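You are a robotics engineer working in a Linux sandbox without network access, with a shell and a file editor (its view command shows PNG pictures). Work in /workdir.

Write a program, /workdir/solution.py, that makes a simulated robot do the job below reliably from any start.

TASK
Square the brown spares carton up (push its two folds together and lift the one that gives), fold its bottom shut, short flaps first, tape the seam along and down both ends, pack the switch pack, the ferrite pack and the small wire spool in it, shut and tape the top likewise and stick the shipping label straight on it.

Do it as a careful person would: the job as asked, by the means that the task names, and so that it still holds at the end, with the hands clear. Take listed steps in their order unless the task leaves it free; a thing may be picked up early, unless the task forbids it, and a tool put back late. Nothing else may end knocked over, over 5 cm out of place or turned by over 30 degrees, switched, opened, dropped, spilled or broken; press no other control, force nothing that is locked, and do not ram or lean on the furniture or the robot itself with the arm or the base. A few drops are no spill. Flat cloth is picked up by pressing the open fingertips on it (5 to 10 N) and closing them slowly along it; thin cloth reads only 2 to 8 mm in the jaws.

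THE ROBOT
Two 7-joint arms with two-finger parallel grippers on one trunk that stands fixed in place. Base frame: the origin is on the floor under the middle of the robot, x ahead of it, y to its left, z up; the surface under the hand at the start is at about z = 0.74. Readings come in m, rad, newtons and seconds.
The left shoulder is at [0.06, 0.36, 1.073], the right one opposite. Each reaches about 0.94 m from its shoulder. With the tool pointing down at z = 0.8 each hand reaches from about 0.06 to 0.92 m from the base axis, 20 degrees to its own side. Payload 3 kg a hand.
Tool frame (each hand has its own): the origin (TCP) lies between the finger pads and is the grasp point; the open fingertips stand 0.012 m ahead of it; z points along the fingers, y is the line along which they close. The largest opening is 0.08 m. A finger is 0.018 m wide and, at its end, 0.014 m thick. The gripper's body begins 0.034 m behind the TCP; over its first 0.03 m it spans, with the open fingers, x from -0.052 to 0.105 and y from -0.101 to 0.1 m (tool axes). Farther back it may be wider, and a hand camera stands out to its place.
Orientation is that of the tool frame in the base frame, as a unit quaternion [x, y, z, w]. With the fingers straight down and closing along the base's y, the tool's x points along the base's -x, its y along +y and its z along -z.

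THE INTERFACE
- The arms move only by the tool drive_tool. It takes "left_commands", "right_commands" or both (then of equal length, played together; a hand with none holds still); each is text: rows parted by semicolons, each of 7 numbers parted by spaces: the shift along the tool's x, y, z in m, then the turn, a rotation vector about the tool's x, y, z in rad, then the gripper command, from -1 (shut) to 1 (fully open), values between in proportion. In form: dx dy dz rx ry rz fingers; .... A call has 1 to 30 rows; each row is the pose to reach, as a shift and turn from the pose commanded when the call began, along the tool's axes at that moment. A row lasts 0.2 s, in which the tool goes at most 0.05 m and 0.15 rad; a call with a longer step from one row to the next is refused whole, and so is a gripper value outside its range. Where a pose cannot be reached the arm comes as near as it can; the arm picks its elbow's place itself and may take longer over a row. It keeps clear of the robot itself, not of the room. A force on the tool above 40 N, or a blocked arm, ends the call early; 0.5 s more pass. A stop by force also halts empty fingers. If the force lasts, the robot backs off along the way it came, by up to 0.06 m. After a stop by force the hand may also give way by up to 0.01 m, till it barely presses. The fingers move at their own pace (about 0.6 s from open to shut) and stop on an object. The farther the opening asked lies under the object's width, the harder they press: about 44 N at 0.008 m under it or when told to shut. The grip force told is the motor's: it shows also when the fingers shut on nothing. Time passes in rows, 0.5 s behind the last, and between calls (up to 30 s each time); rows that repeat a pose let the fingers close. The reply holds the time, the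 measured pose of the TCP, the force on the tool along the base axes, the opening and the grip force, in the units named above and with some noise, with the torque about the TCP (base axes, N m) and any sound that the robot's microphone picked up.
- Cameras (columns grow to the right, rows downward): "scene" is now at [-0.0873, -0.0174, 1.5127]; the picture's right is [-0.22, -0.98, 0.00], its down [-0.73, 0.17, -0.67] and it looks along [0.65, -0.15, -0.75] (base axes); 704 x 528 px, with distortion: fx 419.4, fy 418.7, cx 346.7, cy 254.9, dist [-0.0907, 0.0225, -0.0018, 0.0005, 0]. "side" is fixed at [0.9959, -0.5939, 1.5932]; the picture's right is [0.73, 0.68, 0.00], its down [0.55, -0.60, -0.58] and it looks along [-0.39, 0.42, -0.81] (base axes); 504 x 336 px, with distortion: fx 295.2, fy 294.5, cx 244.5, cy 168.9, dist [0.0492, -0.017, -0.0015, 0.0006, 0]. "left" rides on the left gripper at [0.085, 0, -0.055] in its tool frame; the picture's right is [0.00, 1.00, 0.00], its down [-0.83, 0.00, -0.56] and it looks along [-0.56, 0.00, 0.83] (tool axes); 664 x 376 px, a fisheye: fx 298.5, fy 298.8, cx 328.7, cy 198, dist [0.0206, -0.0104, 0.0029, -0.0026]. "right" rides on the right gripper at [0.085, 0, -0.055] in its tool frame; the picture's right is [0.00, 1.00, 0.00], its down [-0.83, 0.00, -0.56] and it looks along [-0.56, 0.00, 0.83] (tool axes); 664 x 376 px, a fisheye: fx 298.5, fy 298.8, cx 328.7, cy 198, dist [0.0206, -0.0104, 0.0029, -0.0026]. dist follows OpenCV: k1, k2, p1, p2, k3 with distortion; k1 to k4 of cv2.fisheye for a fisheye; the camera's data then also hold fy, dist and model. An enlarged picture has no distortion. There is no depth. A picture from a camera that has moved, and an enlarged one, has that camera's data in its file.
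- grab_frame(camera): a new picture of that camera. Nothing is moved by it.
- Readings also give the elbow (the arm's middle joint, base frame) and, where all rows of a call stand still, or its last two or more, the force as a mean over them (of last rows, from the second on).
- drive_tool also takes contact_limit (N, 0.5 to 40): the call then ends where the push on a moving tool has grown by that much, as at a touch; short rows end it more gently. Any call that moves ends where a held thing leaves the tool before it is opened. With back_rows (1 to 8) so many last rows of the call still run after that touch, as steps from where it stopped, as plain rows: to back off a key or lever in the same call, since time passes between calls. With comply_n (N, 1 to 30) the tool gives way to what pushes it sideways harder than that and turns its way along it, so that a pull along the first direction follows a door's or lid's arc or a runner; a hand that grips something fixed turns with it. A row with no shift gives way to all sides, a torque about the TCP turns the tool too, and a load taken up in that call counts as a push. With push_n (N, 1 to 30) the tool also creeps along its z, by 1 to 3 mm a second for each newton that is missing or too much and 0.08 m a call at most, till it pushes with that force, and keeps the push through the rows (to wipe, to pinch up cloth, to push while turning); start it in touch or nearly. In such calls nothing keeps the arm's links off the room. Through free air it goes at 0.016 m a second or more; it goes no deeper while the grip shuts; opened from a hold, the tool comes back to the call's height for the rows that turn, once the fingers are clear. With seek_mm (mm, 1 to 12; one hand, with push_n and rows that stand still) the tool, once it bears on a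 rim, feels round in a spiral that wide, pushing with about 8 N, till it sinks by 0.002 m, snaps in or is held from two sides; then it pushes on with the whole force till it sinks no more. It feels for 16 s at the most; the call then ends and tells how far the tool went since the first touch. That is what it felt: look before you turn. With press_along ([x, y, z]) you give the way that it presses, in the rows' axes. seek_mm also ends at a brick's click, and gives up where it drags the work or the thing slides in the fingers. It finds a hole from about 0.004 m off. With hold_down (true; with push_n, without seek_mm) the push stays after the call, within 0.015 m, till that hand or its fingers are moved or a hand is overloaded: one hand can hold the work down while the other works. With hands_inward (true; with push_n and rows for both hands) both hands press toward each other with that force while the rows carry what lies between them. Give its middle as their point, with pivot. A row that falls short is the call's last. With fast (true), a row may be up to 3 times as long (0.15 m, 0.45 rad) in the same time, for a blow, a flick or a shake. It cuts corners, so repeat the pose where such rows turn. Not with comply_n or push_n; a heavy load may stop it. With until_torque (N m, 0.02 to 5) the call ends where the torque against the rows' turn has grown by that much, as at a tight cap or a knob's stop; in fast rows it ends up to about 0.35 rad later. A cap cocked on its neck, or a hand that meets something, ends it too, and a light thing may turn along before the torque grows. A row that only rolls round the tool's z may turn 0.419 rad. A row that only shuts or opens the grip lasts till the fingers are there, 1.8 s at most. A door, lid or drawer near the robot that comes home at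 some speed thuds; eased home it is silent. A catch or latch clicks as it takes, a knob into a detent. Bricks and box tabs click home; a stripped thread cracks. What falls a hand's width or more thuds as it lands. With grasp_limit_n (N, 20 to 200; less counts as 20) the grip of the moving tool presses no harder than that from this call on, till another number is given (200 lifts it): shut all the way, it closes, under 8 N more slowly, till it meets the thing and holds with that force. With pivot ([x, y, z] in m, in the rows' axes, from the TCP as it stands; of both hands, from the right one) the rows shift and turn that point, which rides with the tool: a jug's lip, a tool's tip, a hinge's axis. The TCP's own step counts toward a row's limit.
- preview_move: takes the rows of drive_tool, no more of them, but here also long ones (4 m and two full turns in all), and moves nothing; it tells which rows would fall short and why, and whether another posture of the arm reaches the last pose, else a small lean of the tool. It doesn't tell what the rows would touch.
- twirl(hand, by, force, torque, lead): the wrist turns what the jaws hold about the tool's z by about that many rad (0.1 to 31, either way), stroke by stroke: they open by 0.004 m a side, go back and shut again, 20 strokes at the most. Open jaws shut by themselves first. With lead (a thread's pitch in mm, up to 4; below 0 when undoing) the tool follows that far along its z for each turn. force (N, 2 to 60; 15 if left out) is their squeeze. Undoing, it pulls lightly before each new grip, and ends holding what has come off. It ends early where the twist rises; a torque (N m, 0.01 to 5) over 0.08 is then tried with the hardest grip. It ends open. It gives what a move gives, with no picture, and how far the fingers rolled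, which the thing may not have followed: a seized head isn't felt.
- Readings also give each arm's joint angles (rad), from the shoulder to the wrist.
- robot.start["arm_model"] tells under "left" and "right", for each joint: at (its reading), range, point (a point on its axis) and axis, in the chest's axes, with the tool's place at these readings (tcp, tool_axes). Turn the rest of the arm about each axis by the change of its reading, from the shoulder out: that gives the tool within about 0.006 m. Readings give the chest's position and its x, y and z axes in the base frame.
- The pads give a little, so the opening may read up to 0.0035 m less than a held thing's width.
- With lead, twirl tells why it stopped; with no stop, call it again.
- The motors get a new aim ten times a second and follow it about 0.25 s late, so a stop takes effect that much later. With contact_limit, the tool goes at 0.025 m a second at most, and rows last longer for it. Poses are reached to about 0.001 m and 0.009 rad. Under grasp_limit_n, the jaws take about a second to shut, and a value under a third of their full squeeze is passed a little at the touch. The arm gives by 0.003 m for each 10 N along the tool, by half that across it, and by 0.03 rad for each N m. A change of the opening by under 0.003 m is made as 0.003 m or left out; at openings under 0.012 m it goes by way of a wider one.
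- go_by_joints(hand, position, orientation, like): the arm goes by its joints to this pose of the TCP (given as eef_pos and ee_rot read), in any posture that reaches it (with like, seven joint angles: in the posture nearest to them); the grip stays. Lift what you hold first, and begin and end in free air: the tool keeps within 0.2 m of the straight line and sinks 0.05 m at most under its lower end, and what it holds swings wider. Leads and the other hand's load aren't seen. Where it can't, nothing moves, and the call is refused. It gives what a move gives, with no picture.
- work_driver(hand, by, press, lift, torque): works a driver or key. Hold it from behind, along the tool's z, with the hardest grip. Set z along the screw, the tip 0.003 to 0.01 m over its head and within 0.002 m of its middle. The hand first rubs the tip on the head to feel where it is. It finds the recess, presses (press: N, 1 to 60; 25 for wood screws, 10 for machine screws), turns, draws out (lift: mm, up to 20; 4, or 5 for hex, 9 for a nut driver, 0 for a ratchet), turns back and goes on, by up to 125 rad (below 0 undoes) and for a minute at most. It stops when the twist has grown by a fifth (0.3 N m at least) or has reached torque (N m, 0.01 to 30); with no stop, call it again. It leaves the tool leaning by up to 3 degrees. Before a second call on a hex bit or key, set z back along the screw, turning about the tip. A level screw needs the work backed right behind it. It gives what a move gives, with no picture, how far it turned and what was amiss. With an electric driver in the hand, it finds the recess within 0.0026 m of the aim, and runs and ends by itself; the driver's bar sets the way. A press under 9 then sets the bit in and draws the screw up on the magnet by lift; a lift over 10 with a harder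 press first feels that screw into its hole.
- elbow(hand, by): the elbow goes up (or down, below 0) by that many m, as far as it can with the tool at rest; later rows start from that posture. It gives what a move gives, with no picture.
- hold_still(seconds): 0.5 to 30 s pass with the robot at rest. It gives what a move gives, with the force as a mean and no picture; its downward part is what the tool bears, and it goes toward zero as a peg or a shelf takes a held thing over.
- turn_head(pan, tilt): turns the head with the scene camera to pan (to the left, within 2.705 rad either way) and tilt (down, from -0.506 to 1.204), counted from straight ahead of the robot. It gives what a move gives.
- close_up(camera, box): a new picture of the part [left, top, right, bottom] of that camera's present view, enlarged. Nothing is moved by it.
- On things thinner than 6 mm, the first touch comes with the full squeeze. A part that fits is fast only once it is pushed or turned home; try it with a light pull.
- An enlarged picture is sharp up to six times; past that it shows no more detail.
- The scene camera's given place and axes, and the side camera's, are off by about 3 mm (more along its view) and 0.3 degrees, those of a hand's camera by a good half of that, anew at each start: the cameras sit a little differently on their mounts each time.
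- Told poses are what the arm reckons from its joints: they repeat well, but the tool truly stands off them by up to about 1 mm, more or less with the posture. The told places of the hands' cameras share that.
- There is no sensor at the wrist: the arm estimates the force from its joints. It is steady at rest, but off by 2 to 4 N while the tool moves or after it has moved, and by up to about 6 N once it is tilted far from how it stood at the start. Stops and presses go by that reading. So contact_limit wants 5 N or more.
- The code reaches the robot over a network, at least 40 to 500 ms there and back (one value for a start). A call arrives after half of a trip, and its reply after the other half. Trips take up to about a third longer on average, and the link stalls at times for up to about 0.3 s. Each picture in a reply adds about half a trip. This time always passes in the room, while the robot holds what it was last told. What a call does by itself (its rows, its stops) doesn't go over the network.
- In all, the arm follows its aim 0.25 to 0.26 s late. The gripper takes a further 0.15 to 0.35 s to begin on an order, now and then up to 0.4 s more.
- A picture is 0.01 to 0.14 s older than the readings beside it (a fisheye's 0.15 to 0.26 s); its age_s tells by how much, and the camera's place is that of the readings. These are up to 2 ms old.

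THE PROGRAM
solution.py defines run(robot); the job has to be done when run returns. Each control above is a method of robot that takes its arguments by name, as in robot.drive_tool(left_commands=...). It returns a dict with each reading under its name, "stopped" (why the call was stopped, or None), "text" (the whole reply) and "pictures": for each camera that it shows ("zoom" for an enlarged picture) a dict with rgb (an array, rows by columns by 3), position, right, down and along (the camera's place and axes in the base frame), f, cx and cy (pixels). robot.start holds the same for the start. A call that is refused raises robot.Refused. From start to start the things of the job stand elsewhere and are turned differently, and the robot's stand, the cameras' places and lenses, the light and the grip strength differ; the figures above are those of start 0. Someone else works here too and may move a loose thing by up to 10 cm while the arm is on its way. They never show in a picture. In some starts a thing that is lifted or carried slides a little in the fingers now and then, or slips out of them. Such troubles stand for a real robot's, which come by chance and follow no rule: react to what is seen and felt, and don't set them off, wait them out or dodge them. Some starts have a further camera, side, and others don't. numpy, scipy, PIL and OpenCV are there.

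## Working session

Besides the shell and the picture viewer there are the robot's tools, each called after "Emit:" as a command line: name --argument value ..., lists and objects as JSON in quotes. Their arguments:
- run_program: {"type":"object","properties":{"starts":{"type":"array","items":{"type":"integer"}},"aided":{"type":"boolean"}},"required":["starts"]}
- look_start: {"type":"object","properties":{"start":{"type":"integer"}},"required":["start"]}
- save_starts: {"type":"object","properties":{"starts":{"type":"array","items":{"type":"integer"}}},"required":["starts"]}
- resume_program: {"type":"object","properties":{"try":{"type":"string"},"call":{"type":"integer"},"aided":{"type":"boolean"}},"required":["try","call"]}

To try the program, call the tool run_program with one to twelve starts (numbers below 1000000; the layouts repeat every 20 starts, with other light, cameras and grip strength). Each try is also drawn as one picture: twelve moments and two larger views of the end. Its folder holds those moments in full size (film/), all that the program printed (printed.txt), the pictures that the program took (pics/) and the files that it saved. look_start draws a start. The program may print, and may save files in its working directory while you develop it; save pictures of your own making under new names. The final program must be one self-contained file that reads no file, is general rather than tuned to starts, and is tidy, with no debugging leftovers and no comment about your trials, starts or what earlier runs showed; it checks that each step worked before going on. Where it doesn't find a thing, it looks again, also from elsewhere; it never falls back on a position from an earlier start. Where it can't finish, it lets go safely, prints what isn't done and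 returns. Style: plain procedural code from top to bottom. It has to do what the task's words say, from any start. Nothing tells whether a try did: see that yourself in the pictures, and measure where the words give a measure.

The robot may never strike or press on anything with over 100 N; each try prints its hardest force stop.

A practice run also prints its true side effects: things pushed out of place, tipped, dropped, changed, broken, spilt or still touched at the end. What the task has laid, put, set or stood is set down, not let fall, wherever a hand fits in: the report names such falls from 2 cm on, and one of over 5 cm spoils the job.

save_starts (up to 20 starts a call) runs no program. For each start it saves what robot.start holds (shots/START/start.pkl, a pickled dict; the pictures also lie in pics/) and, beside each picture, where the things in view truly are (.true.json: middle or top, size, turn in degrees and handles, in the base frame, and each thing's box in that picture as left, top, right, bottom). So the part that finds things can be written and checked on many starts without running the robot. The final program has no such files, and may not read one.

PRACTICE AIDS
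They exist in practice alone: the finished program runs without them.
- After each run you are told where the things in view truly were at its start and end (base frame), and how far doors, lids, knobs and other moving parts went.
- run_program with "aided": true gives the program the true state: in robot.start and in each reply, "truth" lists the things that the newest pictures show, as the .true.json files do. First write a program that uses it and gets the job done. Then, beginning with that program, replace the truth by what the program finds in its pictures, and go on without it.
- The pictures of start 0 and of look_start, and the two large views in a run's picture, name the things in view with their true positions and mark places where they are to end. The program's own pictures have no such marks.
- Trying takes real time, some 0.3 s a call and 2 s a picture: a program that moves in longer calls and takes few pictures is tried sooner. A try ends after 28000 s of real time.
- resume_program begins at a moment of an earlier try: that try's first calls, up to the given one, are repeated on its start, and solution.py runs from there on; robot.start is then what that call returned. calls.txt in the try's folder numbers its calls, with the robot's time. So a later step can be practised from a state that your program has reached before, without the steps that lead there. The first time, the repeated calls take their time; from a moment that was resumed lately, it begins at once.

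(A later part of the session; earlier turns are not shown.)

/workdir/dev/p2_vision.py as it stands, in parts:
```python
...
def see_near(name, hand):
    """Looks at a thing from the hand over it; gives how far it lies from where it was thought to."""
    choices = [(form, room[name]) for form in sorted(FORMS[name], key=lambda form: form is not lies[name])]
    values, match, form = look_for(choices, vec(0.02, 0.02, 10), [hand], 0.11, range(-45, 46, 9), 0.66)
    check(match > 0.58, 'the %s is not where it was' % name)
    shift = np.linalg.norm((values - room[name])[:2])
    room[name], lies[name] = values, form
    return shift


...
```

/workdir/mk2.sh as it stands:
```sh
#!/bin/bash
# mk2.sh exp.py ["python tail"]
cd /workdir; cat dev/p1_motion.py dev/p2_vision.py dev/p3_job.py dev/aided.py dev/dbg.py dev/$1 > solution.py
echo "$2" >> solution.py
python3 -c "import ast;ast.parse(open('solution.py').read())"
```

```bash
cd /workdir; sed -n 1,400p dev/p3_job.py
```

```text
# ---------------------------------------------------------------- setting the carton up

HAND_POINTS = np.array([(x, y, z) for x in (-0.02, 0.02) for y in np.linspace(-0.1, 0.1, 11) for z in (-0.034, -0.1)]
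                       + [(0.105, 0, -0.055), (-0.052, 0, -0.05), (0.05, 0, -0.14), (-0.05, 0, -0.14)])


def fingertip_at(point, normal, axes, half_span=0.0):
    """The pose in which the nearest edge of the fingertips touches a surface at the point."""
    into = axes.T @ -normal
    return point - axes @ vec(0.008 * np.tanh(4 * into[0]), half_span * np.tanh(4 * into[1]), 0.012), axes


def on_flap(out, angle, radius, along=0.0):
    """A point on the outer face of an upper flap (0 degrees: upright, 90: shut) and the face's normal."""
    s, c = sincos(angle)
    if abs(out[0]) > 0.5:
        hinge = (box['rim'] - 0.004) * Z + out * HALF_LENGTH + along * Y
    else:
        hinge = box['rim'] * Z + out * HALF_WIDTH + along * X
    normal = c * out + s * Z
    return hinge + radius * (c * Z - s * out) + SKIN * normal, normal


def together(pose_for, *values):
    return {hand: [pose_for(hand, *np.atleast_1d(v)) for v in values] for hand in HANDS}


def joined(*goals):
    return {hand: sum((way[hand] for way in goals), []) for hand in goals[0]}


def survey():
    """Finds the carton and the tape gun, and picks a place for the work within the carton's own patch of table."""
    box.update(foot=vec(0.57, -0.15, TABLE), axes=np.eye(3), rim=HIGH_RIM, top=0.02, flaps=[0] * 4, goods={})
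    room['back'] = 0.75
    find('carton', [(LYING, vec(0.57, -0.15, 0, 2))], 0.32, range(-36, 37, 6))
    put_box(room['carton'])
    x, y = box['foot'][:2]
    near = np.clip(0.54, x - 0.038, x + 0.035)
    turn = np.interp(near, [0.485, 0.53, 0.57, 0.6], [24, 21, 12, 3])
    room.update(back=x + 0.275, start=box['foot'], station=dict(foot=vec(near - 0.012, max(y - 0.07, -0.27), TABLE), axes=rot(Z, turn)))
    find('tape gun', [(FLAT_GUN, vec(x + 0.08, y - 0.37, 0, 0))], 0.22, range(-48, 49, 8))


def crowding(pose):
    """How many points of the hand in that pose would meet the standing carton or the label feeder."""
    points = pose[0] + HAND_POINTS @ pose[1].T
    wide = 0.148 if min(box['flaps'][2:]) < -20 else 0.095
    met = (abs((points - box['foot']) @ box['axes']) < (0.125, wide, box['top'])).all(1)
    if 'shipping label' in room:
        x, y, turn = room['shipping label']
        met |= (abs((points - vec(x, y, TABLE)) @ rot(Z, turn) - 0.01 * X) < (0.07, 0.07, 0.082)).all(1)
    return met.sum()


def slide(hand, pose, opening, by):
    """Draws a thing over the table, with the fingertips on its top in that pose."""
    bring({hand: [up(back(pose, 0.07), 0.02), pose, shifted(pose, by)]}, {hand: opening})
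    move(hand, up(pose, 0.02), step=0.02)
    move(hand, up(pose, -0.012), contact_limit=5)
    move(hand, shifted(aim(hand), by), step=0.006, push_n=8, press_along=downward(hand))
    move(hand, up(aim(hand), 0.02), up(back(aim(hand), 0.06), 0.06))


def draw_clear(name, hand, height, by):
    """Slides a thing of that height, with the hand leaning so that it has room."""
    def way(degrees, direction):
        out = box['axes'] @ rot(Z, direction) @ X
        pose = fingertip_at(vec(*room[name][:2], TABLE + height), Z, lean(-out, degrees, out))
        return {hand: [pose, shifted(pose, by), up(back(pose, 0.07), 0.02)]}

    counts = {choice: sum(map(crowding, way(*choice)[hand])) for choice in itertools.product((15, 35, 55), range(0, 360, 45))}
    slide(hand, way(*easiest(way, [choice for choice in counts if counts[choice] == min(counts.values())]))[hand][0], -0.6, by)
    room[name] = np.r_[room[name][:2] + by[:2], room[name][2:]]


def make_room():
    """Draws the flat carton to its own patch of table, with room for a hand toward the tape gun and the right shoulder."""
    roll, across, place = vec(*room['tape gun'][:2], TABLE), box['axes'][:, 1], room['start']
    if place[0] < 0.5 and place[1] < -0.12:
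        place = vec(0.53, *place[1:])
    by = place + across * max(0, 0.366 + (roll - place) @ across) - box['foot']
    if np.linalg.norm(by) > 0.03 or by @ across > 0.01:
        hand = 'left' if box['foot'][1] > -0.08 else 'right'
        clear_away(OTHER[hand])
        slide(hand, placed(fingertip_at(vec(0, -0.075, 0.0105), Z, lean(SIDE[hand] * Y))), 0.2, by)
        see_lying(2)


def push_folds():
    """Pushes the flat carton's two folds together and lifts the right one, which gives."""
    def edge(hand, y, z, degrees):
        axes = lean(SIDE[hand] * Y, degrees)
        return placed((vec(0, y, z) - axes @ vec(-0.0088, 0, 0.012), axes))

    def beside(hand, height):
        return edge(hand, 0.121, 0.004 + height, 6) if hand == 'left' else edge(hand, -0.271, 0.008 + height, 4)

    def at(hand, angle):
        s, c = sincos(angle)
        if hand == 'left':
            return edge(hand, 0.101 + np.interp(angle, [12, 40], [0, 0.007]) + max(0, 0.034 - 0.068 * c / max(s, 0.1)), 0.004, 6)
        return edge(hand, -0.101 - 0.15 * c - np.interp(angle, [12, 40], [0, 0.006]), 0.003 + 0.15 * s, 4)

    bring(joined(together(beside, 0.06, 0), together(at, 2, 45, 93)), {'left': -1, 'right': -1})
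    check(see_lying(2, from_above=False) < 0.012, 'the carton has been moved')
    go(together(beside, 0.03, 0), step=0.015)
    go(together(at, 2), step=0.004)
    box['top'] = 0.15
    play(together(at, *np.arange(3, 31, 1.5), *range(33, 94, 3), *range(88, 54, -5)))
    move('right', shifted(aim('right'), box['axes'] @ vec(0, -0.05, 0)), step=0.02)
    go({'left': [up(aim('left'), 0.2)], 'right': [up(aim('right'), 0.15)]})
    see_lying(36, 2)
    check(box['shear'] > 20, 'the carton has not opened')


def flap_pinch(hand, outward, shear, leaning):
    """The pose that holds the hand's own long flap, spread by outward, of the carton standing at that shear."""
    side = SIDE[hand]
    (s, c), (ss, cs) = sincos(outward), sincos(shear)
    point = vec(side * (HALF_WIDTH * cs - 0.085), side * (HALF_WIDTH * ss + 0.058 * s), HIGH_RIM + 0.058 * c)
    return placed((point, rot(X, -side * outward) @ lean(-side * X, leaning)))


def stand_up():
    """Takes the opened carton by a long bottom flap and stands it on its top flaps at the place for the work."""
    shear, axes, found = box['shear'], box['axes'], dict(box)
    s, c = sincos(shear)

    def way(leaning):
        if lies['carton'] is STANDING:
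            taking = [up(flap_pinch('left', 0, shear, leaning), height) for height in (0.1, 0.05, 0, 0.02, 0.04)]
        else:
            pinch = on_box(-0.0455 - 0.057, 0.085 - 0.15 * c, 0.005 + 0.15 * s)
            pitched = [axes @ rot(Y, pitch - 90) @ lean(Y, leaning) for pitch in (45, 35, 60)]
            taking = [(pinch + axes @ vec(-0.05, 0.03, 0.10), pitched[0]), (pinch + axes @ vec(-0.05, 0, 0.005), pitched[1]),
                      (pinch, pitched[1]), (pinch + vec(0.02, 0, 0.08), pitched[1]),
                      (pinch + vec(0.07, 0.03, 0.20), rot(Z, -30) @ pitched[2])]
        box.update(room['station'])
        standing = flap_pinch('left', 0, shear, leaning)
        box.update(found)
        return {'left': taking + [up(standing, 0.065), standing]}

    clear_away('right')
    *taking, standing = way(*easiest(way, [(0,), (15,), (30,)]))['left']
    bring({'left': taking + [standing]}, {'left': 0.5})
    move('left', taking[1])
    move('left', taking[2], step=0.02)
    take_hold('left', 'carton', 0.0015, 0.007)
    box['top'] = HIGH_RIM + FLAP
    move('left', taking[3], step=0.012)
    note('lifted')
    move('left', *taking[4:], step=0.03)
    move('left', up(standing, 0.012), step=0.02)
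    note('hanging')
    move('left', up(standing, -0.015), contact_limit=5)
    release('left', 0.3)
    move('left', up(standing, 0.07), step=0.02)
    box.update(room['station'], shear=min(shear + 5, 90))
    note('standing')


def square_up():
    """Holds both long flaps and bends the carton past square, so that it springs back square."""
    shear = box['shear']

    def parts(*leanings):
        def at(hand, outward, angle, away=0.0, lift=0.0):
            return up(back(flap_pinch(hand, outward, angle, leanings[hand == 'right']), away), lift)

        spread = max(0, -np.mean(box['flaps'][2:]))
        return (together(at, (25, shear, 0, 0.065), (spread, shear, 0, 0.065), (spread, shear)),
                together(at, *[(max(a, spread), shear + 0.4 * a) for a in (10, 20, 30, 40)],
                         *[(40, t) for t in np.linspace(shear + 30, 137, 7)]),
                together(at, *[(40, t) for t in range(130, 89, -10)], (30, 90), (20, 90)),
                together(at, (20, 90, 0.05), (20, 90, 0.05, 0.05)))

    coming, bending, easing, leaving = parts(*easiest(lambda *c: joined(*parts(*c)), [(30, 15), (15, 15), (15, 30), (0, 30), (30, 0)]))
    bring(joined(coming, bending, easing, leaving), {'left': 0.4, 'right': 0.4})
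    go(coming, step=0.02)
    set_grips({'left': -1, 'right': -1})
    check(min(reading(hand, 'width') for hand in HANDS) > 0.0015, 'a long flap was missed')
    note('pinched')
    go(bending, step=0.012)
    note('bent')
    go(easing, step=0.012)
    set_grips({'left': -0.3, 'right': -0.3})
    go(leaving, slack=0.1)
    see_standing(doubt=(8, 5, 5, 10, 10), shear=90, flaps=[0, 0, -20, -20])
    check(abs(box['shear'] - 90) < 7, 'the carton is not square')


def set_up():
    if state['try']:
        guess = box_values()[:3]
        find('carton', [(LYING, np.r_[guess, shear]) for shear in (2, 36)]
             + [(STANDING, np.r_[guess, shear, [0] * 4]) for shear in (42, 90)], 0.24, range(-90, 91, 10))
        put_box(room['carton'])
    if lies['carton'] is LYING:
        see_lying(box['shear'])
        if box['shear'] < 20:
            make_room()
            push_folds()
        stand_up()
    else:
        see_standing(doubt=(10, 5, 5, 15, 15), flaps=room['carton'][4:])
        off = np.linalg.norm(box['foot'] - room['station']['foot']) + np.linalg.norm(box['axes'] - room['station']['axes']) / 5
        if off > 0.06:
            stand_up()
    see_standing(doubt=(10, 5, 5, 8, 8))
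    square_up()


# ---------------------------------------------------------------- folding the flaps

def spread_long_flaps():
    """Bends both long flaps outward, so that the hands get at the short flaps and into the carton."""
    def at(hand, angle, lift=0.0):
        out = SIDE[hand] * Y
        point, normal = on_flap(out, -angle, 0.056)
        return up(placed(fingertip_at(point - 2 * SKIN * normal, -normal, lean(out, np.interp(angle, [0, 90], [22, 10])))), lift)

    if max(box['flaps'][2:]) > -40:
        bring(together(at, (-15, 0.08), -15, 45, 105, (55, 0.12)), {'left': -1, 'right': -1})
        go(together(at, -15), step=0.02)
        play(together(at, *range(-10, 106, 5), 105))
        go(together(at, 80, 55, (55, 0.12)), step=0.02)
        see_standing(flaps=[*box['flaps'][:2], -54, -54])
        check(max(box['flaps'][2:]) < -40, 'the long flaps do not stay spread')


def crease_short_flaps():
    """Pushes both short flaps shut at once, so that the carton stays put; they spring half way back."""
    def at(hand, angle, lift=0.0):
        side = SIDE[hand]
        point, normal = on_flap(-side * X, angle, np.interp(angle, [0, 80], [0.062, 0.052]))
        return up(placed(fingertip_at(point, normal, lean(side * unit(vec(-1, 1, 0)), 35 if side > 0 else 8), 0.012)), lift)

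    if min(box['flaps'][:2]) < 38:
        bring(together(at, (-15, 0.06), -15, 45, 90, (35, 0.06)), {'left': -1, 'right': -1})
        go(together(at, -15), step=0.02)
        play(together(at, *range(-10, 91, 5), 90))
        go(together(at, 75, 55, 35), step=0.015)
        go(together(at, (35, 0.06)))
        see_standing(flaps=[48, 48, *box['flaps'][2:]])
        check(min(box['flaps'][:2]) > 38, 'the short flaps are not creased')


def holder(u, v, height, yaw=0):
    """The left hand's pose with its open fingertips on the shut flaps."""
    return placed(fingertip_at(vec(u, v, box['rim'] + SKIN + height), Z, rot(Z, yaw) @ lean(Y, 45)))


def fold_long_flaps():
    """Folds the long flaps over the short ones; the left hand ends holding both of them down."""
    def at(hand, angle, out=0.0, lift=0.0):
        side = SIDE[hand]
        radius = np.interp(angle, [-50, 45, 90], [0.066, 0.056, 0.03 if side > 0 else 0.04])
        pose = fingertip_at(*on_flap(side * Y, angle, radius, -0.04 * side), lean(side * Y, 45 if side > 0 else 35))
        return placed(shifted(pose, vec(0, side * out, lift)))

    def astride(angle, lift=0.0):
        point = on_flap(Y, angle, np.interp(angle, [50, 90], [0.066, 0.0605]))[0]
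        return holder(-0.045, point[1] - 0.016, point[2] - box['rim'] - SKIN + lift, 20)

    def on_short_flaps(height):
        axes = lean(-Y, 21, -X)
        return placed((vec(0.068, -0.042, box['rim'] - 0.002 + height) - axes @ vec(0, -0.03, 0.012), axes))

    left, right = np.array(box['flaps'][2:]) - 12
    holding = [on_short_flaps(height) for height in (0.08, 0, 0, 0, 0.09) if max(left, right) < 0]
    around = [placed((vec(0.04, -0.17, box['rim'] + 0.12), lean(-Y, 35))), at('right', right, 0.03, 0.02), at('right', right, 0.015)]
    bring({'left': [at('left', left, 0.05, 0.09), at('left', left), at('left', 20)] + [at('left', 85)] * 5 + [astride(90), holder(-0.04, 0.06, 0)],
           'right': holding + around[:2] + [at('right', 85)] * 2 + around[:1]}, {'left': 1, 'right': 0.5})
    if holding:
        move('right', on_short_flaps(0.02), step=0.015)
        move('right', on_short_flaps(-0.002), step=0.01)
        note('short flaps held')
    move('left', at('left', left, 0.03, 0.01), at('left', left, 0.015), step=0.025)
    play({'left': [at('left', angle) for angle in np.linspace(left, 85, 30)]})
    bear_down('left', 6)
    note('left flap')
    if holding:
        move('right', holding[-1])
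    move('right', *around, grip=0.6, step=0.03)
    play({'right': [at('right', angle) for angle in np.linspace(right, 85, 30)]})
    bear_down('right', 10)
    note('right flap')
    move('left', *[at('left', angle) for angle in (75, 60, 45)], at('left', 40, 0, 0.01), astride(45, 0.01), step=0.015)
    play({'left': [astride(angle) for angle in np.linspace(45, 88, 16)]})
    bear_down('left', 9)
    move('right', up(aim('right'), 0.01), shifted(aim('right'), box['axes'] @ vec(0, -0.05, 0.10)))
    note('taken over')
    see_standing(('right',), (3, 2, 2, 4, 4), [[88, 88, 88, 55]], flaps=[88] * 4)
    check(min(box['flaps']) > 80, 'the long flaps are not held shut')
    box['top'] = box['rim'] + 0.01


# ---------------------------------------------------------------- the tape gun

END = HALF_LENGTH + SKIN + 0.012  # the roller's axis when it touches an end wall


def gun_grasp(depth, tilt):
    """The right hand's pose in the gun's axes: on the handle, as close to the gun's weight as there is room."""
    axes = tool(-Z, Y) @ rot(Y, -tilt)
    return vec(-0.033, -0.017, 0) - depth * axes[:, 2], axes


def with_gun(origin, axes):
    point, hand_axes = state['gun grasp']
    return origin + axes @ point, axes @ hand_axes


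def gun_flat(place):
    return with_gun(*gun_frame(room[place], *FLAT_GUN['lie']))


def handle_end(place, form):
    """The pose that holds the end of the handle from above, with the camera away from the roll."""
    origin, axes = gun_frame(room[place], *form['lie'])
    return vec(*(origin + axes @ vec(-0.133, -0.017, 0))[:2], TABLE + 0.016), lean(rot(Z, room[place][2]) @ -X)


def gun_at(u, height, tilt, v=0.0):
    """The hand's pose with the roller at that height over the rim; the handle leans toward the robot by tilt."""
    s, c = sincos(tilt)
    axes = np.stack([s * X - c * Z, c * X + s * Z, -Y], 1)
    return placed(with_gun(vec(u, v, box['rim'] + height) - axes @ ROLLER, axes))


def hover(name, hand, grasp):
    """Looks at a thing from above and again from close by, following it if it has been moved meanwhile."""
    for _ in range(3):
        see_near(name, hand)
        move(hand, up(grasp(), 0.065))
        if see_near(name, hand) < 0.008:
            return
        move(hand, up(grasp(), 0.12))
    raise RuntimeError('the %s does not lie still' % name)


def take_gun(grasp, onward, name, newtons):
    """Takes the gun as it lies, in a posture that suits the way that follows."""
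    form = lies['tape gun']
    bring({'right': [up(grasp(), 0.12), grasp()] + onward}, {'right': 0.4})
    hover('tape gun', 'right', grasp)
    check(lies['tape gun'] is form, 'the tape gun lies another way')
    room.setdefault('gun home', room['tape gun'])
    move('right', up(grasp(), 0.04), step=0.02)
    come_to('right', grasp())
    width = 0.034 if form['lie'][0] % 180 else 0.022
    take_hold('right', name, width - 0.004, width + 0.003, newtons)
    move('right', up(grasp(), 0.03), step=0.01)


def see_gun_in_hand():
    state['gun grasp'] = gun_grasp(*see_handle())
    note('handle %.1f %.4f grip %.0f' % (-np.degrees(np.arcsin(-state['gun grasp'][1][0, 2])), state['gun grasp'][0][2], reading('right', 'grip_force')), False)


def roller_place():
    """Where the roller is along the seam, and how high over the rim."""
    (point, axes), (grasp, grasp_axes) = aim('right'), state['gun grasp']
    u, _, height = (point + axes @ grasp_axes.T @ (ROLLER - grasp) - box['foot']) @ box['axes']
    return u, height - box['rim']


def put_gun_back():
    """Draws the gun clear of the carton and lays it where it was first taken."""
    if abs(aim('right')[1][2, 2]) < 0.7:
        u, height = roller_place()
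        if height < 0.05:
            out = shifted(aim('right'), box['axes'][:, 0] * np.sign(u) * max(0, END + 0.012 - abs(u)) * (height < 0.005))
            move('right', out, up(out, 0.05 - height), step=0.015, slack=0.1)
        move('right', gun_at(0.55 - box['foot'][0], box['top'] - box['rim'] + 0.06, 0, -0.12), step=0.04, slack=0.1)
    home = gun_flat('gun home')
    move('right', up(home, 0.2), up(home, 0.06), step=0.04)
    move('right', up(home, 0.02), step=0.015)
    move('right', up(home, -0.001), contact_limit=8)
    release('right', 0.1)
    move('right', up(home, 0.12))
    room['tape gun'], lies['tape gun'] = room['gun home'], FLAT_GUN
    see_near('tape gun', 'right')
    check(gun_is_home(), 'the tape gun does not lie as it lay')
    del room['gun home']


def gun_is_home():
    off = room['tape gun'] - room['gun home']
    return lies['tape gun'] is FLAT_GUN and np.linalg.norm(off[:2]) < 0.025 and abs(wrap(off[2])) < 12


def swinging(start, goal, long_way):
    """Level poses from the start to the goal that turn about the vertical, the short or the long way round."""
    angle = wrap(bearing(goal[1][:, 1]) - bearing(start[1][:, 1]))
    angle -= 360 * np.sign(angle) * long_way
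    return [(start[0] + (goal[0] - start[0]) * min(1, 2 * share), rot(Z, angle * share) @ start[1]) for share in np.linspace(0, 1, 7)]
```

```bash
cd /workdir; sed -n 400,815p dev/p3_job.py
```

```text
    return [(start[0] + (goal[0] - start[0]) * min(1, 2 * share), rot(Z, angle * share) @ start[1]) for share in np.linspace(0, 1, 7)]


def carry_gun_home():
    def way(long_way):
        return {'right': [gun_flat('tape gun')] + swinging(*(up(gun_flat(place), box['top'] + 0.04) for place in ('tape gun', 'gun home')), long_way)}

    onward = way(*easiest(way, [(0,), (1,)]))['right'][1:]
    take_gun(lambda: gun_flat('tape gun'), onward, 'tape gun', 200)
    move('right', *onward, step=0.03)
    put_gun_back()


def turn_gun_over():
    """Lifts the gun by the end of its handle, so that it swings down between the jaws, and lays it down the other way."""
    form, heading = lies['tape gun'], rot(Z, room['gun home'][2]) @ X
    roll = 0.42 * form['lie'][0] * (form['lie'][0] != 180)
    end = handle_end('gun home', FLAT_GUN)[0] + (0.035 if roll else 0.014) * Z

    def laying(angle, tilt, lift=0.0):
        s, c = sincos(angle)
        return end + 0.33 * (1 - s) * heading + (0.29 * c + (s - 1) * (end[2] - TABLE) + lift) * Z, lean(heading, tilt, -heading)

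    def way(long_way):
        start = handle_end('tape gun', form)
        return {'right': [start] + swinging(up(start, 0.35), laying(30, 0, 0.11), long_way) + [laying(0, 58, 0.06)]
                + [laying(angle, np.interp(angle, [20, 90], [58, 20])) for angle in range(0, 91, 10)]
                + [(end, rot(heading, roll) @ laying(90, 20)[1])]}

    onward = way(*easiest(way, [(0,), (1,)]))['right'][1:]
    take_gun(lambda: handle_end('tape gun', form), onward, 'handle', 20)
    move('right', onward[0], step=0.02)
    note('gun hangs')
    move('right', *onward[1:8], step=0.03)
    note('gun swung')
    move('right', *onward[8:], step=0.018)
    note('gun laid')
    release('right', 0.7)
    move('right', back(aim('right'), 0.06), up(back(aim('right'), 0.06), 0.08), step=0.02)
    room['tape gun'], lies['tape gun'] = room['gun home'], FLAT_GUN


def gun_way_out():
    """The shift after which the fallen gun lies beside the carton, well on the table and within the hand's reach."""
    roll, home = (vec(*room[place][:2], TABLE) for place in ('tape gun', 'gun home'))
    point, axes = gun_flat('tape gun') if lies['tape gun'] is FLAT_GUN else handle_end('tape gun', lies['tape gun'])
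    across = box['axes'][:, 1]
    if (roll - box['foot']) @ across > -0.14:
        return across * ((box['foot'] - roll) @ across - 0.2)
    toward = (home - 0.06 * X - (roll + point) / 2) * vec(1, 1, 0)
    for length in np.arange(0, np.linalg.norm(toward), 0.01):
        place = point + length * unit(toward)
        if (not crowding((place, axes)) and (place - box['foot']) @ across < -0.14 and place[0] > room['start'][0] - 0.13
                and np.linalg.norm(place[:2] - (0.06, -0.36)) < 0.74):
            return (length + 0.02) * unit(toward) * (length > 0)
    return toward * (np.linalg.norm(toward) > 0.03)


def recover_gun():
    """Finds the gun where it has fallen, and lays it back as it lay."""
    state['gun grasp'] = gun_grasp(-0.009, 5)
    for _ in range(7):
        clear_away(*HANDS)
        find('tape gun', [(form, room['tape gun']) for form in FORMS['tape gun']], 0.36, range(-180, 180, 10))
        if gun_is_home():
            del room['gun home']
        elif gun_way_out().any():
            draw_clear('tape gun', 'right', 0.108 if lies['tape gun']['lie'][0] % 180 else 0.058, gun_way_out())
        elif lies['tape gun'] is FLAT_GUN:
            carry_gun_home()
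        else:
            turn_gun_over()
        if 'gun home' not in room:
            return
    raise RuntimeError('the tape gun is not back in its place')


# ---------------------------------------------------------------- taping

def roll_on_wall(end, tilt, stations):
    """Rolls on an end wall; at each station it tries the heights, pressing in ever more, till the tape is heard to come."""
    move('right', gun_at(end * (END + 0.009), stations[0][0], tilt), step=0.01)
    free, gap = force('right'), -0.001
    for heights in stations:
        state['heard'] = ''
        for height in heights:
            move('right', gun_at(end * (END + gap), height, tilt), step=0.007)
            note('roll %.3f %.4f %.1f %s' % (height, gap, end * (force('right') - free) @ box['axes'][:, 0], state['heard']), False)
            if 'rip' in state['heard']:
                break
            gap = max(gap - 0.0015, -0.014)
    return height, gap


def lay_tape():
    """Sticks the tape up the far end wall, along the seam and down the near wall, and cuts it."""
    def on_top(u, height=SKIN + 0.012):
        return gun_at(u, height, np.interp(u, [-0.1, 0, 0.1], [30, 0, -3]))

    def roll_on_top(places):
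        height = roller_place()[1]
        move('right', *[on_top(u, height) for u in places], step=0.006, push_n=9, press_along=downward('right'))

    state['gun grasp'] = gun_grasp(-0.009, 5)
    upright = [up(gun_flat('tape gun'), 0.2), gun_at(0.6 - box['foot'][0], 0.07, 0, -0.12), gun_at(END + 0.012, 0.04, -3)]
    onward = [gun_at(END, -0.04, -3), on_top(0.1), on_top(0), on_top(-0.1), gun_at(-END - 0.01, 0, 52), gun_at(-END, -0.04, 52),
              gun_at(-END - 0.02, -0.04, 38), gun_at(-END - 0.02, 0.05, 38), gun_at(0.55 - box['foot'][0], 0.07, 0, -0.12)]
    take_gun(lambda: gun_flat('tape gun'), upright + onward + upright[:1], 'tape gun', 200)
    move('right', *upright, step=0.03)
    see_gun_in_hand()
    bear_down('left', 19)
    note('gun upright')
    move('right', gun_at(END + 0.012, 0.02, -3))
    _, gap = roll_on_wall(1, -3, [[-0.041] * 7, [-0.028] * 3, [-0.01] * 3])
    move('right', gun_at(END + gap, 0.026, -3), on_top(0.1, 0.026), on_top(0.1, 0.016), step=0.008)
    play({'right': [aim('right')] * 12}, push_n=9, press_along=downward('right'))
    note('pressed %.4f %s' % (roller_place()[1], force('right')), False)
    roll_on_top([0.05])
    move('left', up(aim('left'), 0.015), step=0.008)
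    move('left', holder(-0.04, 0.06, 0.015), holder(-0.04, 0.06, 0.002), step=0.015)
    bear_down('left', 19)
    roll_on_top(np.linspace(0.04, -0.1, 15))
    note('along %.4f' % roller_place()[1])
    move('right', gun_at(-0.108, roller_place()[1], 35), gun_at(-END - 0.004, 0.017, 45), gun_at(-END - 0.009, 0, 52), step=0.008)
    height, gap = roll_on_wall(-1, 52, [[-0.01] * 9, [-0.026] * 3, [-0.036, -0.039, -0.042, -0.045, -0.048]])
    state['heard'] = ''
    for tilt in (46, 42, 38, 34, 30):
        move('right', gun_at(-END - gap - 0.001, height, tilt), step=0.005)
        note('cut %d %s' % (tilt, state['heard']), False)
        if 'snap' in state['heard']:
            break
    move('right', gun_at(-END - 0.015, height, tilt), step=0.008, slack=0.02)
    note('taped')
    see_gun_in_hand()


def shut():
    """Folds the upper flaps shut, short ones first, and tapes them."""
    others = [[0, 0, -54, -54], [48, 48, -54, -54], [88, 88, 49, -54], [88, 88, 49, 49], [88] * 4]
    if 'gun home' in room:
        see_standing(others=others)
        recover_gun()
    if state['try']:
        see_standing(others=others)
        if min(box['flaps']) > 80 and tape_is_whole():
            return
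    box['top'] = box['rim'] + FLAP
    if max(box['flaps'][2:]) < 20:
        spread_long_flaps()
        crease_short_flaps()
    fold_long_flaps()
    lay_tape()
    put_gun_back()
    move('left', up(aim('left'), 0.02), shifted(aim('left'), box['axes'] @ vec(0, 0.05, 0.1)))
    check(tape_is_whole(), 'the tape has a gap')


# ---------------------------------------------------------------- turning it over and packing

def turn_over():
    """Rolls the carton upright between the fingertips of both hands, with a new hold half way."""
    def at(hand, angle, height, lift, gap):
        out = SIDE[hand] * Y
        axes = lean(out, 78.001 + 24 * angle / 180)
        edge = np.sign(-axes[:, 0] @ out) * 0.0088
        point = vec(-0.04, 0, height - TALL / 2) + out * (HALF_WIDTH + SKIN + gap) - axes @ vec(edge, 0, 0.012)
        point += edge * unit(axes[:, 0] - out * (axes[:, 0] @ out))
        s, c = sincos(angle)
        middle = (abs(s) * (HALF_LENGTH + SKIN) + abs(c) * TALL / 2 + lift) * Z
        return placed((rot(Y, angle) @ point + middle, rot(Y, angle) @ axes))

    if box['rim'] == HIGH_RIM:
        if state['try']:
            see_standing()
        high, low, squeeze = 0.15, 0.088, -0.003
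        first = together(at, *[(angle, high, 0.015, squeeze) for angle in range(0, 91, 10)])
        second = together(at, *[(angle, low, 0.015, squeeze) for angle in range(90, 181, 10)])
        leaving = together(at, (180, low, 0, 0.01), (180, low, 0.03, 0.04), (180, low, 0.15, 0.06))
        bring(joined(together(at, (0, high, 0.1, 0.05), (0, high, 0, 0.04)), first, second, leaving), {'left': 1, 'right': 1})
        go(together(at, (0, high, 0, 0.04), (0, high, 0, 0.012)), step=0.03)
        go(together(at, (0, high, 0, squeeze)), step=0.005)
        note('squeezed')
        go(first, step=0.025)
        go(together(at, (90, high, -0.001, squeeze)), step=0.006)
        note('on end')
        go(together(at, (90, high, 0, 0.008), (90, low, 0, 0.008)), step=0.012)
        go(together(at, (90, low, 0, squeeze)), step=0.005)
        go(second, step=0.025)
        go(together(at, (180, low, -0.001, squeeze)), step=0.006)
        box.update(rim=LOW_RIM, top=TALL, shear=180 - box['shear'], flaps=[0] * 4)
        go(leaving, step=0.02, slack=0.1)
    see_standing()
    spread_long_flaps()


GOODS = ('switch pack', 'ferrite pack', 'small wire spool')


def grasp_of(name, turn, leaning, values=None):
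    x, y, own = room[name] if values is None else values
    return vec(x, y, TABLE + lies[name]['size'][2] + (0.002 if 'pack' in name else -0.002)), lean(rot(Z, own + turn) @ X, leaning)


def way_out(name, turn):
    """The least shift of a thing over the table after which the feeder and the carton leave the hand room to take it."""
    point, axes = grasp_of(name, turn, 0)
    others = [room[other][:2] for other in GOODS if other != name and other in room and other not in box['goods']]
    for length, direction in itertools.product(np.arange(0, 0.2, 0.01), range(0, 360, 30)):
        by = length * rot(Z, direction) @ X
        crowded = any(np.linalg.norm((point + by)[:2] - other) < min(0.09, np.linalg.norm(point[:2] - other)) for other in others)
        if not crowding((point + by, axes)) and not crowded and (point + by)[0] >= min(point[0], room['start'][0] - 0.11):
            return by
    return 0 * X


def slot_for(name):
    """A pack goes to the emptier end of the carton, the spool onto a pack that lies flat."""
    packs = [(not flat, along) for other, (along, flat) in box['goods'].items() if 'pack' in other]
    if 'pack' not in name:
        return min(packs, key=lambda pack: pack[0])[1]
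    return -0.051 if packs and packs[0][1] > 0 else 0.052


def find_goods(name):
    x, y, _ = room['start']
    if 'shipping label' not in room:
        find('shipping label', [(FORMS['shipping label'][0], vec(x + 0.1, y + 0.33, 0))], 0.2, range(-45, 46, 15))
    if state['try']:
        find(name, [(form, vec(x, y + 0.18, 0)) for form in FORMS[name]], 0.34, range(0, 180, 15))
    else:
        find(name, [(form, vec(x, y + 0.26, 0)) for form in FORMS[name][:2]], 0.22, range(0, 180, 15))


def pack(name):
    """Takes a thing from the table and sets it down in the carton, unless it has fallen in already."""
    def inside(leaning):
        return placed((vec(along, 0, height + leaning / 3000), lean(-np.sign(along) * X, leaning)))

    def way(turn, leaning):
        grasp, above = grasp_of(name, turn, leaning), up(inside(leaning), 0.21 - height)
        half_way = mix(up(grasp_of(name, turn, leaning, found), 0.18), above, 0.5)
        return [up(grasp, 0.12), grasp, up(grasp, 0.16), half_way, above, inside(leaning)]

    def cost(hand, turn, leaning):
        return (plan({hand: way(turn, leaning)}, alone=True)[0] + 0.3 * (hand == 'right') + leaning / 50
                + 20 * np.linalg.norm(way_out(name, turn)))

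    if state['try']:
        see_standing()
        if see_inside(name) is not None:
            box['goods'][name] = see_inside(name), False
            return
    find_goods(name)
    found, along, height = room[name], slot_for(name), 0.068 if 'pack' in name else 0.073
    turns = range(0, 360, 60 if lies[name] is FORMS['small wire spool'][0] else 180)
    hand, turn, leaning = min(itertools.product(HANDS, turns, (0, 15) if along > 0 else (0,)), key=lambda option: cost(*option))
    clear_away(OTHER[hand])
    opening = (lies[name]['size'][1] + 0.016) / 0.04 - 1
    bring({hand: way(turn, leaning)}, {hand: opening})
    see_near(name, hand)
    by = way_out(name, turn)
    if by.any():
        draw_clear(name, hand, lies[name]['size'][2], by + 0.01 * unit(by))
        bring({hand: way(turn, leaning)}, {hand: opening})
    hover(name, hand, lambda: grasp_of(name, turn, leaning))
    check(np.linalg.norm(way_out(name, turn)) < 0.015, 'the hand has no room at the %s' % name)
    poses, size = way(turn, leaning), lies[name]['size']
    move(hand, up(poses[1], 0.025), step=0.02)
    come_to(hand, poses[1])
    take_hold(hand, name, size[1] - 0.006, size[1] + 0.003, 20)
    note('gripped')
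    move(hand, up(poses[1], 0.02), step=0.01)
    move(hand, *poses[2:5])
    move(hand, up(poses[5], 0.05), step=0.03)
    move(hand, poses[5], contact_limit=12)
    note('inside')
    check(pose_of(hand)[0][2] < poses[5][0][2] + 0.022, 'the %s does not go down into the carton' % name)
    release(hand, opening)
    move(hand, poses[4])
    see_standing()
    check(see_inside(name) is not None, 'the %s does not show in the carton' % name)
    box['goods'][name] = along, size[2] < 0.04


# ---------------------------------------------------------------- labelling

LABEL_LANE = 0.037  # from the seam to the middle of the left flap


def label_pinch(origin, axes, along, height, pitch):
    """The pose with the fingertips at that place of a label's own axes, pointing along it and down by pitch."""
    hand_axes = axes @ rot(Y, pitch - 90) @ lean(Y, state['label lean'])
    return origin + axes @ vec(along, 0, height) - 0.012 * hand_axes[:, 2], hand_axes


def on_feeder(*values):
    x, y, turn = room['shipping label']
    return label_pinch(vec(x, y, TABLE + 0.075), rot(Z, turn), *values)


def on_carton(*values):
    return label_pinch(on_box(0, LABEL_LANE, LOW_RIM + SKIN), box['axes'], *values)


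def lay_label():
    """Peels the label off the feeder by its free end, sets its far end on the carton and lowers the rest after it."""
    def way(leaning):
        state['label lean'] = leaning
        return {'left': [on_feeder(-0.06, 0.12, 50), on_feeder(-0.06, 0.009, 38), on_feeder(-0.033, 0.009, 38),
                         on_feeder(-0.024, 0.04, 45), on_feeder(-0.024, 0.14, 55), on_carton(0.002, 0.11, 60),
                         on_carton(-0.028, 0.024, 55), on_carton(-0.076, 0.08, 55)]}

    clear_away('right')
    leaning, = easiest(way, [(0,), (-20,), (20,)])
    bring(way(leaning), {'left': 0})
    see_near('shipping label', 'left')
    poses = way(leaning)['left']
    move('left', up(poses[1], 0.04), poses[1], step=0.03)
    move('left', poses[2], step=0.01)
    set_grips({'left': -1}, grasp_limit_n=20)
    note('label pinched')
    move('left', poses[3], up(poses[3], 0.03), step=0.008)
    move('left', *poses[4:6], step=0.03)
    note('label over carton', zoom=True)
    move('left', on_carton(0.002, 0.08, 60), step=0.015)
    move('left', on_carton(0.002, 0.072, 60), on_carton(-0.012, 0.055, 60), on_carton(-0.024, 0.036, 58), poses[6], step=0.005)
    set_grips({'left': -0.5})
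    move('left', on_carton(-0.056, 0.03, 55), step=0.005)
    move('left', poses[7], step=0.02)


def see_stuck_label():
    """Looks down on the shut carton; gives the label's place and turn if it lies on top."""
    see_standing(doubt=(3, 2, 2, 2, 2))
    guess = np.r_[on_box(0, LABEL_LANE, 0)[:2], bearing(box['axes'][:, 0])]
    values, match, _ = look_for([(FORMS['stuck label'][0], guess)], vec(0.02, 0.02, 10), HANDS, 0.06, range(-30, 31, 10), 0.7)
    return values if match > 0.5 else None


def stick_label():
    """Lays the label on the top and presses it down all over, from its middle outward."""
    def dabs(hand, height):
        middle, across = vec(*label[:2], height), rot(Z, label[2]) @ Y
        return [up((middle + off * across, lean(SIDE[hand] * across)), lift)
                for off in (0.026, 0.009, -0.009, -0.026) for lift in (0.008, 0.008, 0.004, 0.0015, 0, 0, 0, 0.008, 0.008)]

    label = see_stuck_label() if state['try'] else None
    if label is None:
        lay_label()
        label = see_stuck_label()
        check(label is not None, 'the label does not show on the carton')
    height = TABLE + LOW_RIM + SKIN + 0.012
    hand = min(HANDS, key=lambda hand: plan({hand: dabs(hand, height)[::9]}, alone=True)[0])
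    first = dabs(hand, height)[0]
    clear_away(OTHER[hand])
    bring({hand: [up(first, 0.03), first]}, {hand: -1})
    move(hand, up(first, -0.005), step=0.008)
    play({hand: [aim(hand)] * 10}, push_n=6)
    height = aim(hand)[0][2] - 0.0015
    for opening in (-1, -0.125, 0.75):
        move(hand, dabs(hand, height)[0], grip=opening, step=0.008)
        play({hand: dabs(hand, height)[:18]})
        note('smoothed')
        play({hand: dabs(hand, height)[18:]})
    label = see_stuck_label()
    check(label is not None and abs(wrap(label[2] - bearing(box['axes'][:, 0]), 180)) < 8, 'the label is not straight')


# ---------------------------------------------------------------- the job

def let_go():
    """Lays down what the hands still hold, frees them and takes them out of the way."""
    call('hold_still', seconds=1)
    state['aim'] = {hand: pose_of(hand) for hand in HANDS}
    for hand in ('right', 'left'):
        name, source = state['held'].get(hand, (None, None))
        if name and reading(hand, 'width') > 0.0015:
            if name == 'tape gun':
                put_gun_back()
                continue
            move(hand, aloft(aim(hand)), aloft(source), up(source, 0.03), step=0.03, slack=0.1)
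            move(hand, source, contact_limit=8)
        release(hand, min(1, (reading(hand, 'width') + 0.016) / 0.04 - 1))
        move(hand, up(back(aim(hand), 0.05), 0.01), step=0.015, slack=0.1)
    box['top'] = max(box['top'], (box['rim'] + FLAP) * (box['top'] > 0.05))
    clear_away(*HANDS)


def attempt(step, *arguments):
    """Runs a step, and after a trouble frees the hands and runs it anew; tells whether it has worked."""
    for state['try'] in range(5):
        try:
            if state['try']:
                let_go()
            step(*arguments)
            return True
        except (RuntimeError, ValueError) as trouble:
            note('TROUBLE %s' % trouble)
            print('Trouble: %s.' % trouble)
    return False


STEPS = [('finding the carton and the tape gun', survey), ('squaring the carton up', set_up),
         ('shutting and taping the bottom', shut), ('turning the carton over', turn_over),
         *[('packing the ' + name, pack, name) for name in GOODS],
         ('shutting and taping the top', shut), ('sticking the label on', stick_label)]


def run(robot):
    state.update(robot=robot, reply=robot.start, heard='', held={}, grip=dict.fromkeys(HANDS, 1))
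    state.update(aim={hand: pose_of(hand) for hand in HANDS}, limits=np.array(robot.start['arm_model']['left']['range']))
    for number, (_, *step) in enumerate(STEPS):
        if not attempt(*step):
            print('Not done: %s.' % '; '.join(what for what, *_ in STEPS[number:]))
            break
    attempt(let_go)
```

```bash
cd /workdir; cat dev/dbg.py dev/r1.py dev/x9.py sl.sh
```

```text
# ---- dev only: logging and resuming
import pickle, time
np.set_printoptions(precision=4, suppress=True, linewidth=170)
_print=print
def print(*a,**k):
    if D.get('dry'): return _print(*a,**k)
    with open('log.txt','a') as f: _print(*a,**k,file=f)
RESUME=None; D={'n':0,'log':{},'T':{}}
_call=call
def form_name(f):
    if f is LYING: return ('lying',0)
    if f is STANDING: return ('standing',0)
    return [(n,i) for n in FORMS for i,g in enumerate(FORMS[n]) if g is f][0]
def keep():
    D['log'][D['n']]=pickle.dumps(({k:v for k,v in state.items() if k not in('robot','reply','pictures')},room,box,{n:form_name(f) for n,f in lies.items()}))
    if not D.get('dry'): pickle.dump((D['n'],D['log'][D['n']]),open('states2.pkl','ab'))
def call(name,**k):
    keep()
    r=_call(name,**k); D['n']+=1; keep()
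    if name!='grab_frame': D['T']={}
    D['T'].update({t['name']:t for t in r.get('truth',[])})
    extra=[l[:250] for l in r['text'].split('\n') if l and not l.startswith(('clock','left_','right_','chest','head pan','stops so far')) and 'as much as was asked' not in l and 'joints allow' not in l]
    if extra and name not in('grab_frame','close_up'): print('   >>#%d'%D['n'],extra)
    if not D.get('dry'): open('joints.txt','a').write(repr((D['n'],name,state['reply']['clock'],state['reply']['left_joint angles'],state['reply']['right_joint angles']))+'\n')
    return r
_plan=plan
def plan(goals,alone=False):
    r=_plan(goals,alone)
    if not alone:
        import inspect; who=inspect.stack()[2].function; e=inspect.stack()[1].function=='easiest'
        if not e: D.setdefault('costs',[]).append((who,r[0],sum(v is not None for v in r[1].values())))
        if r[0]>0.3 or e: print('  plan%s %s %.2f'%('?'*e,who,r[0]),'' if e else {h[0]:None if q is None else q.round(2) for h,q in r[1].items() if h in goals})
    return r
def note(tag,look=True,zoom=False):
    r=state['reply']; s=''
    if tag.startswith('TROUBLE'):
        import traceback; print('  '+' < '.join('%s:%d'%(f.name,f.lineno) for f in traceback.extract_tb(__import__('sys').exc_info()[2])[::-1] if f.name not in('check','play','go','move','attempt','g'))); _print(tag[:110],'#%d'%D['n'])
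    if not look and not tag.startswith(('smoothed',)): return print('  #%d'%D['n'],tag)
    if look and not D.get('dry'):
        g=call('grab_frame',camera='scene'); T={t['name']:t for t in g.get('truth',[])}; c=T.get('brown spares carton')
        s=str(c and (c['centre'],c['yaw'],c['tilt']))+' '+' '.join('%s=%.0f'%(''.join(w[0] for w in n[20:].replace(' flap','').split()),t['now']) for n,t in sorted(T.items()) if 'now' in t and 'carton' in n)
        if 'gun' in tag: g=T.get('red tape gun'); s='GUN %s'%(g and (g['centre'],g['yaw'],g['tilt'],g['handles']),)
        if zoom: shot('side' if 'side' in D['cams'] else 'scene',on_box(0.05,0,box['rim']),60)
    f=lambda h:'%s %s w%.4f'%(np.array(r[h+'_eef_pos']),np.array(r[h+'_ft_force']),r[h+'_width'])
    print('#%d %s t=%.0f L'%(D['n'],tag,r['clock']),f('left'),'R',f('right'),s)
def shot(cam,P,half):
    pic=call('grab_frame',camera=cam)['pictures'][cam]; u,v=proj(pic,P)[0]; H,W=pic['rgb'].shape[:2]
    return call('close_up',camera=cam,box=[int(max(0,u-half)),int(max(0,v-half)),int(min(W,u+half)),int(min(H,v+half))])
def begin(robot):
    state.update(robot=robot,reply=robot.start,heard='',held={},limits=np.array(LIMITS)); state['try']=0
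    state['aim']={h:pose_of(h) for h in HANDS}; state['grip']={h:1 for h in HANDS}; D['cams']=list(robot.start['pictures']) if 'pictures' in robot.start else []
    if RESUME:
        import os
        d='/workdir/runs/%s/'%RESUME[0]; D['n']=RESUME[1]; st={}
        if os.path.exists(d+'states2.pkl'):
            f=open(d+'states2.pkl','rb')
            try:
                while 1: n,v=pickle.load(f); st[n]=v
            except EOFError: pass
        else: st=pickle.load(open(d+'states.pkl','rb'))
        for n in sorted(st):
            if n<RESUME[1]: pickle.dump((n,st[n]),open('states2.pkl','ab'))
        a,b,c,*l=pickle.loads(st[RESUME[1]]); state.update(a); room.update(b); box.update(c)
        for n,(k,i) in (l[0] if l else {}).items(): lies[n]=LYING if k=='lying' else STANDING if k=='standing' else FORMS[k][i]
        for n in ('tape gun','gun home'):
            if len(room.get(n,()))==3: room[n]=vec(*(room[n][:2]+(rot(Z,room[n][2])@ROLL)[:2]),room[n][2],0)
        if not l:
            room['start']=vec(*room['start'][:2],TABLE); box['goods']={}; lies.update({n:FORMS[n][0] for n in FORMS if n in room}); lies['carton']=LYING
LIMITS=[[-2.86234, 2.86234], [-1.72788, 1.72788], [-2.86234, 2.86234], [0.10472, 3.03687], [-2.86234, 2.86234], [-0.57596, 3.12414], [-3.64774, 2.07694]]

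def true_values(form):
    T=D['T']; C='brown spares carton'; n=form_name(form)[0]
    try:
        if form is LYING: c=T[C]; return vec(*c['centre'][:2],c['yaw']+90,T[C+' left wall']['now'])
        if form is STANDING:
            w=T.get(C+' left wall') or T[C+' right wall']; sh=w['now']; c=T[C]; e='bottom' if box['rim']>0.1 else 'top'
            yaw=bearing(box['axes'][:,0]); yaw+=wrap(c['yaw']-yaw,180); s,k=sincos(sh if e=='bottom' else 180-sh)
            o=vec(*c['centre'])+rot(Z,yaw)@vec(0.075*k,0.075*s+SKIN,0)
            return vec(*o[:2],yaw,sh if e=='bottom' else 180-sh,*[T.get('%s %s %s flap'%(C,w,e),{}).get('now',np.nan) for w in (('left','right') if e=='bottom' else ('right','left'))+('back','front')])
        t=T['red '+n if 'gun' in n else 'shipping label' if 'label' in n else n]
        if 'gun' in n:
            v=vec(0,0,t['yaw'],0); o,a=gun_frame(v,*form['lie']); return vec(*(vec(*t['centre'])-o)[:2],t['yaw'],0)
        return vec(*t['centre'][:2],t['yaw']+90*('label' in n))
    except KeyError: return None
def trace(pictures,fits):
    values,match,form=fits[-1]; n,i=form_name(form); t=true_values(form); s=''
    if t is not None:
        e=values-t; e[:2]*=1000; e[2]=0 if 'spool' in n else wrap(e[2],180); s='ERR '+' '.join('%.1f'%v for v in e)
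    rest=' '.join('%s%d:%.2f'%(form_name(f)[0][0],form_name(f)[1],q) for _,q,f in fits[-2:-4:-1])
    print('  see#%d %s/%d %s q%.2f'%(D['n'],n,i,''.join(p['name'][0] for p in pictures),match),'(%.3f %.3f)'%tuple(values[:2]),' '.join('%.0f'%v for v in values[2:]),s,'['+rest+']' if rest else '')
    D.setdefault('looks',[]).append(dict(n=D['n'],name=n,form=i,cams=[p['name'] for p in pictures],pos=[p['position'] for p in pictures],values=values,match=match,truth=t,rim=box.get('rim'),T=D['T'],box=dict(box)))
    pickle.dump(D['looks'],open('looks.pkl','wb'))


def logged(f):
    def g(*a):
        print('== %s %s #%d t=%.0f'%(f.__name__,a[0] if a and isinstance(a[0],str) else '',D['n'],state['reply']['clock'])); return f(*a)
    g.__name__=f.__name__; return g
for _n in 'make_room push_folds stand_up square_up spread_long_flaps crease_short_flaps fold_long_flaps lay_tape put_gun_back recover_gun turn_gun_over carry_gun_home let_go lay_label draw_clear'.split(): globals()[_n]=logged(globals()[_n])
FIRST,LAST=0,99
def before(): pass
def run(robot):
    begin(robot)
    try:
        before()
        for i,(what,f,*a) in list(enumerate(STEPS))[FIRST:LAST]:
            print('STEP',i,what,'#%d'%D['n'])
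            if not attempt(f,*a): _print('GAVE UP at',i,what); break
        attempt(let_go); note('end')
    except Exception as e:
        import traceback; print(traceback.format_exc()[-900:]); _print('CRASH',repr(e)[:200]); note('fail')
exec(open('/workdir/dev/r1.py').read().split('FIRST,LAST')[0])
TAPE=True; DROPS=[]
def drop(where):
    state['gun grasp']=gun_grasp(-0.009,5)
    W=[up(gun_flat('tape gun'),0.2),gun_at(0.6-box['foot'][0],0.07,0,-0.12),gun_at(END+0.012,0.04,-3)]
    take_gun(lambda:gun_flat('tape gun'),W,'tape gun',200)
    k=int(where); move('right',*W[:k+1],mix(W[k],W[k+1],where-k),step=0.03)
    release('right',0); call('hold_still',seconds=1); note('gun dropped')
def run(robot):
    begin(robot)
    try:
        if TAPE:
            lay_tape(); put_gun_back(); move('left', up(aim('left'), 0.02), shifted(aim('left'), box['axes'] @ vec(0, 0.05, 0.1)))
            print('WHOLE',tape_is_whole())
        for w in DROPS:
            clear_away(*HANDS); print('DROP',w); drop(w); let_go()
            def step(): see_standing(); recover_gun()
            if not attempt(step): _print('GAVE UP',w); break
            note('gun end')
    except Exception as e:
        import traceback; print(traceback.format_exc()[-900:]); _print('CRASH',repr(e)[:200]); note('fail')
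#!/bin/bash
# sl.sh run [from] [n] : short log
grep -v "heard: rip'\]$\|heard: snap'\]$\|^  File\|^    [a-z~ ]\|^  ~\|^Trace\|^Trouble" /workdir/runs/$1/log.txt | sed -E 's/ L \[[^]]*\] \[[^]]*\] w[0-9.]+ R/ R/; s/ (bb|bt|bw|fb|ft|lb|lt|lw|rb|rt|rw)=-?[0-9]+//g; s/the commanded pose is now the measured one//; s/  +/ /g; s/\(the readings are from after the stop\)//' | tail -n +${2:-1} | head -${3:-80} | cut -c1-${4:-190}
```

```bash
cd /workdir; sed -i 's/look_for(choices, vec(0.02, 0.02, 10), \[hand\]/look_for(choices, vec(0.02, 0.02, 10, 8), [hand]/' dev/p2_vision.py; ./mk2.sh x9.py "RESUME=('074_start51',102); DROPS=[0.1,0.6,1.0]"; grep -n "vec(0.02, 0.02, 10" solution.py
```

```text
655:        values, match, form = look_for(choices, vec(0.02, 0.02, 10, 8, 8, 8, 8, 8), cameras, span, turns, 0.88)
667:    values, match, form = look_for(choices, vec(0.02, 0.02, 10, 8), [hand], 0.11, range(-45, 46, 9), 0.66)
1483:    values, match, _ = look_for([(FORMS['stuck label'][0], guess)], vec(0.02, 0.02, 10), HANDS, 0.06, range(-30, 31, 10), 0.7)
```

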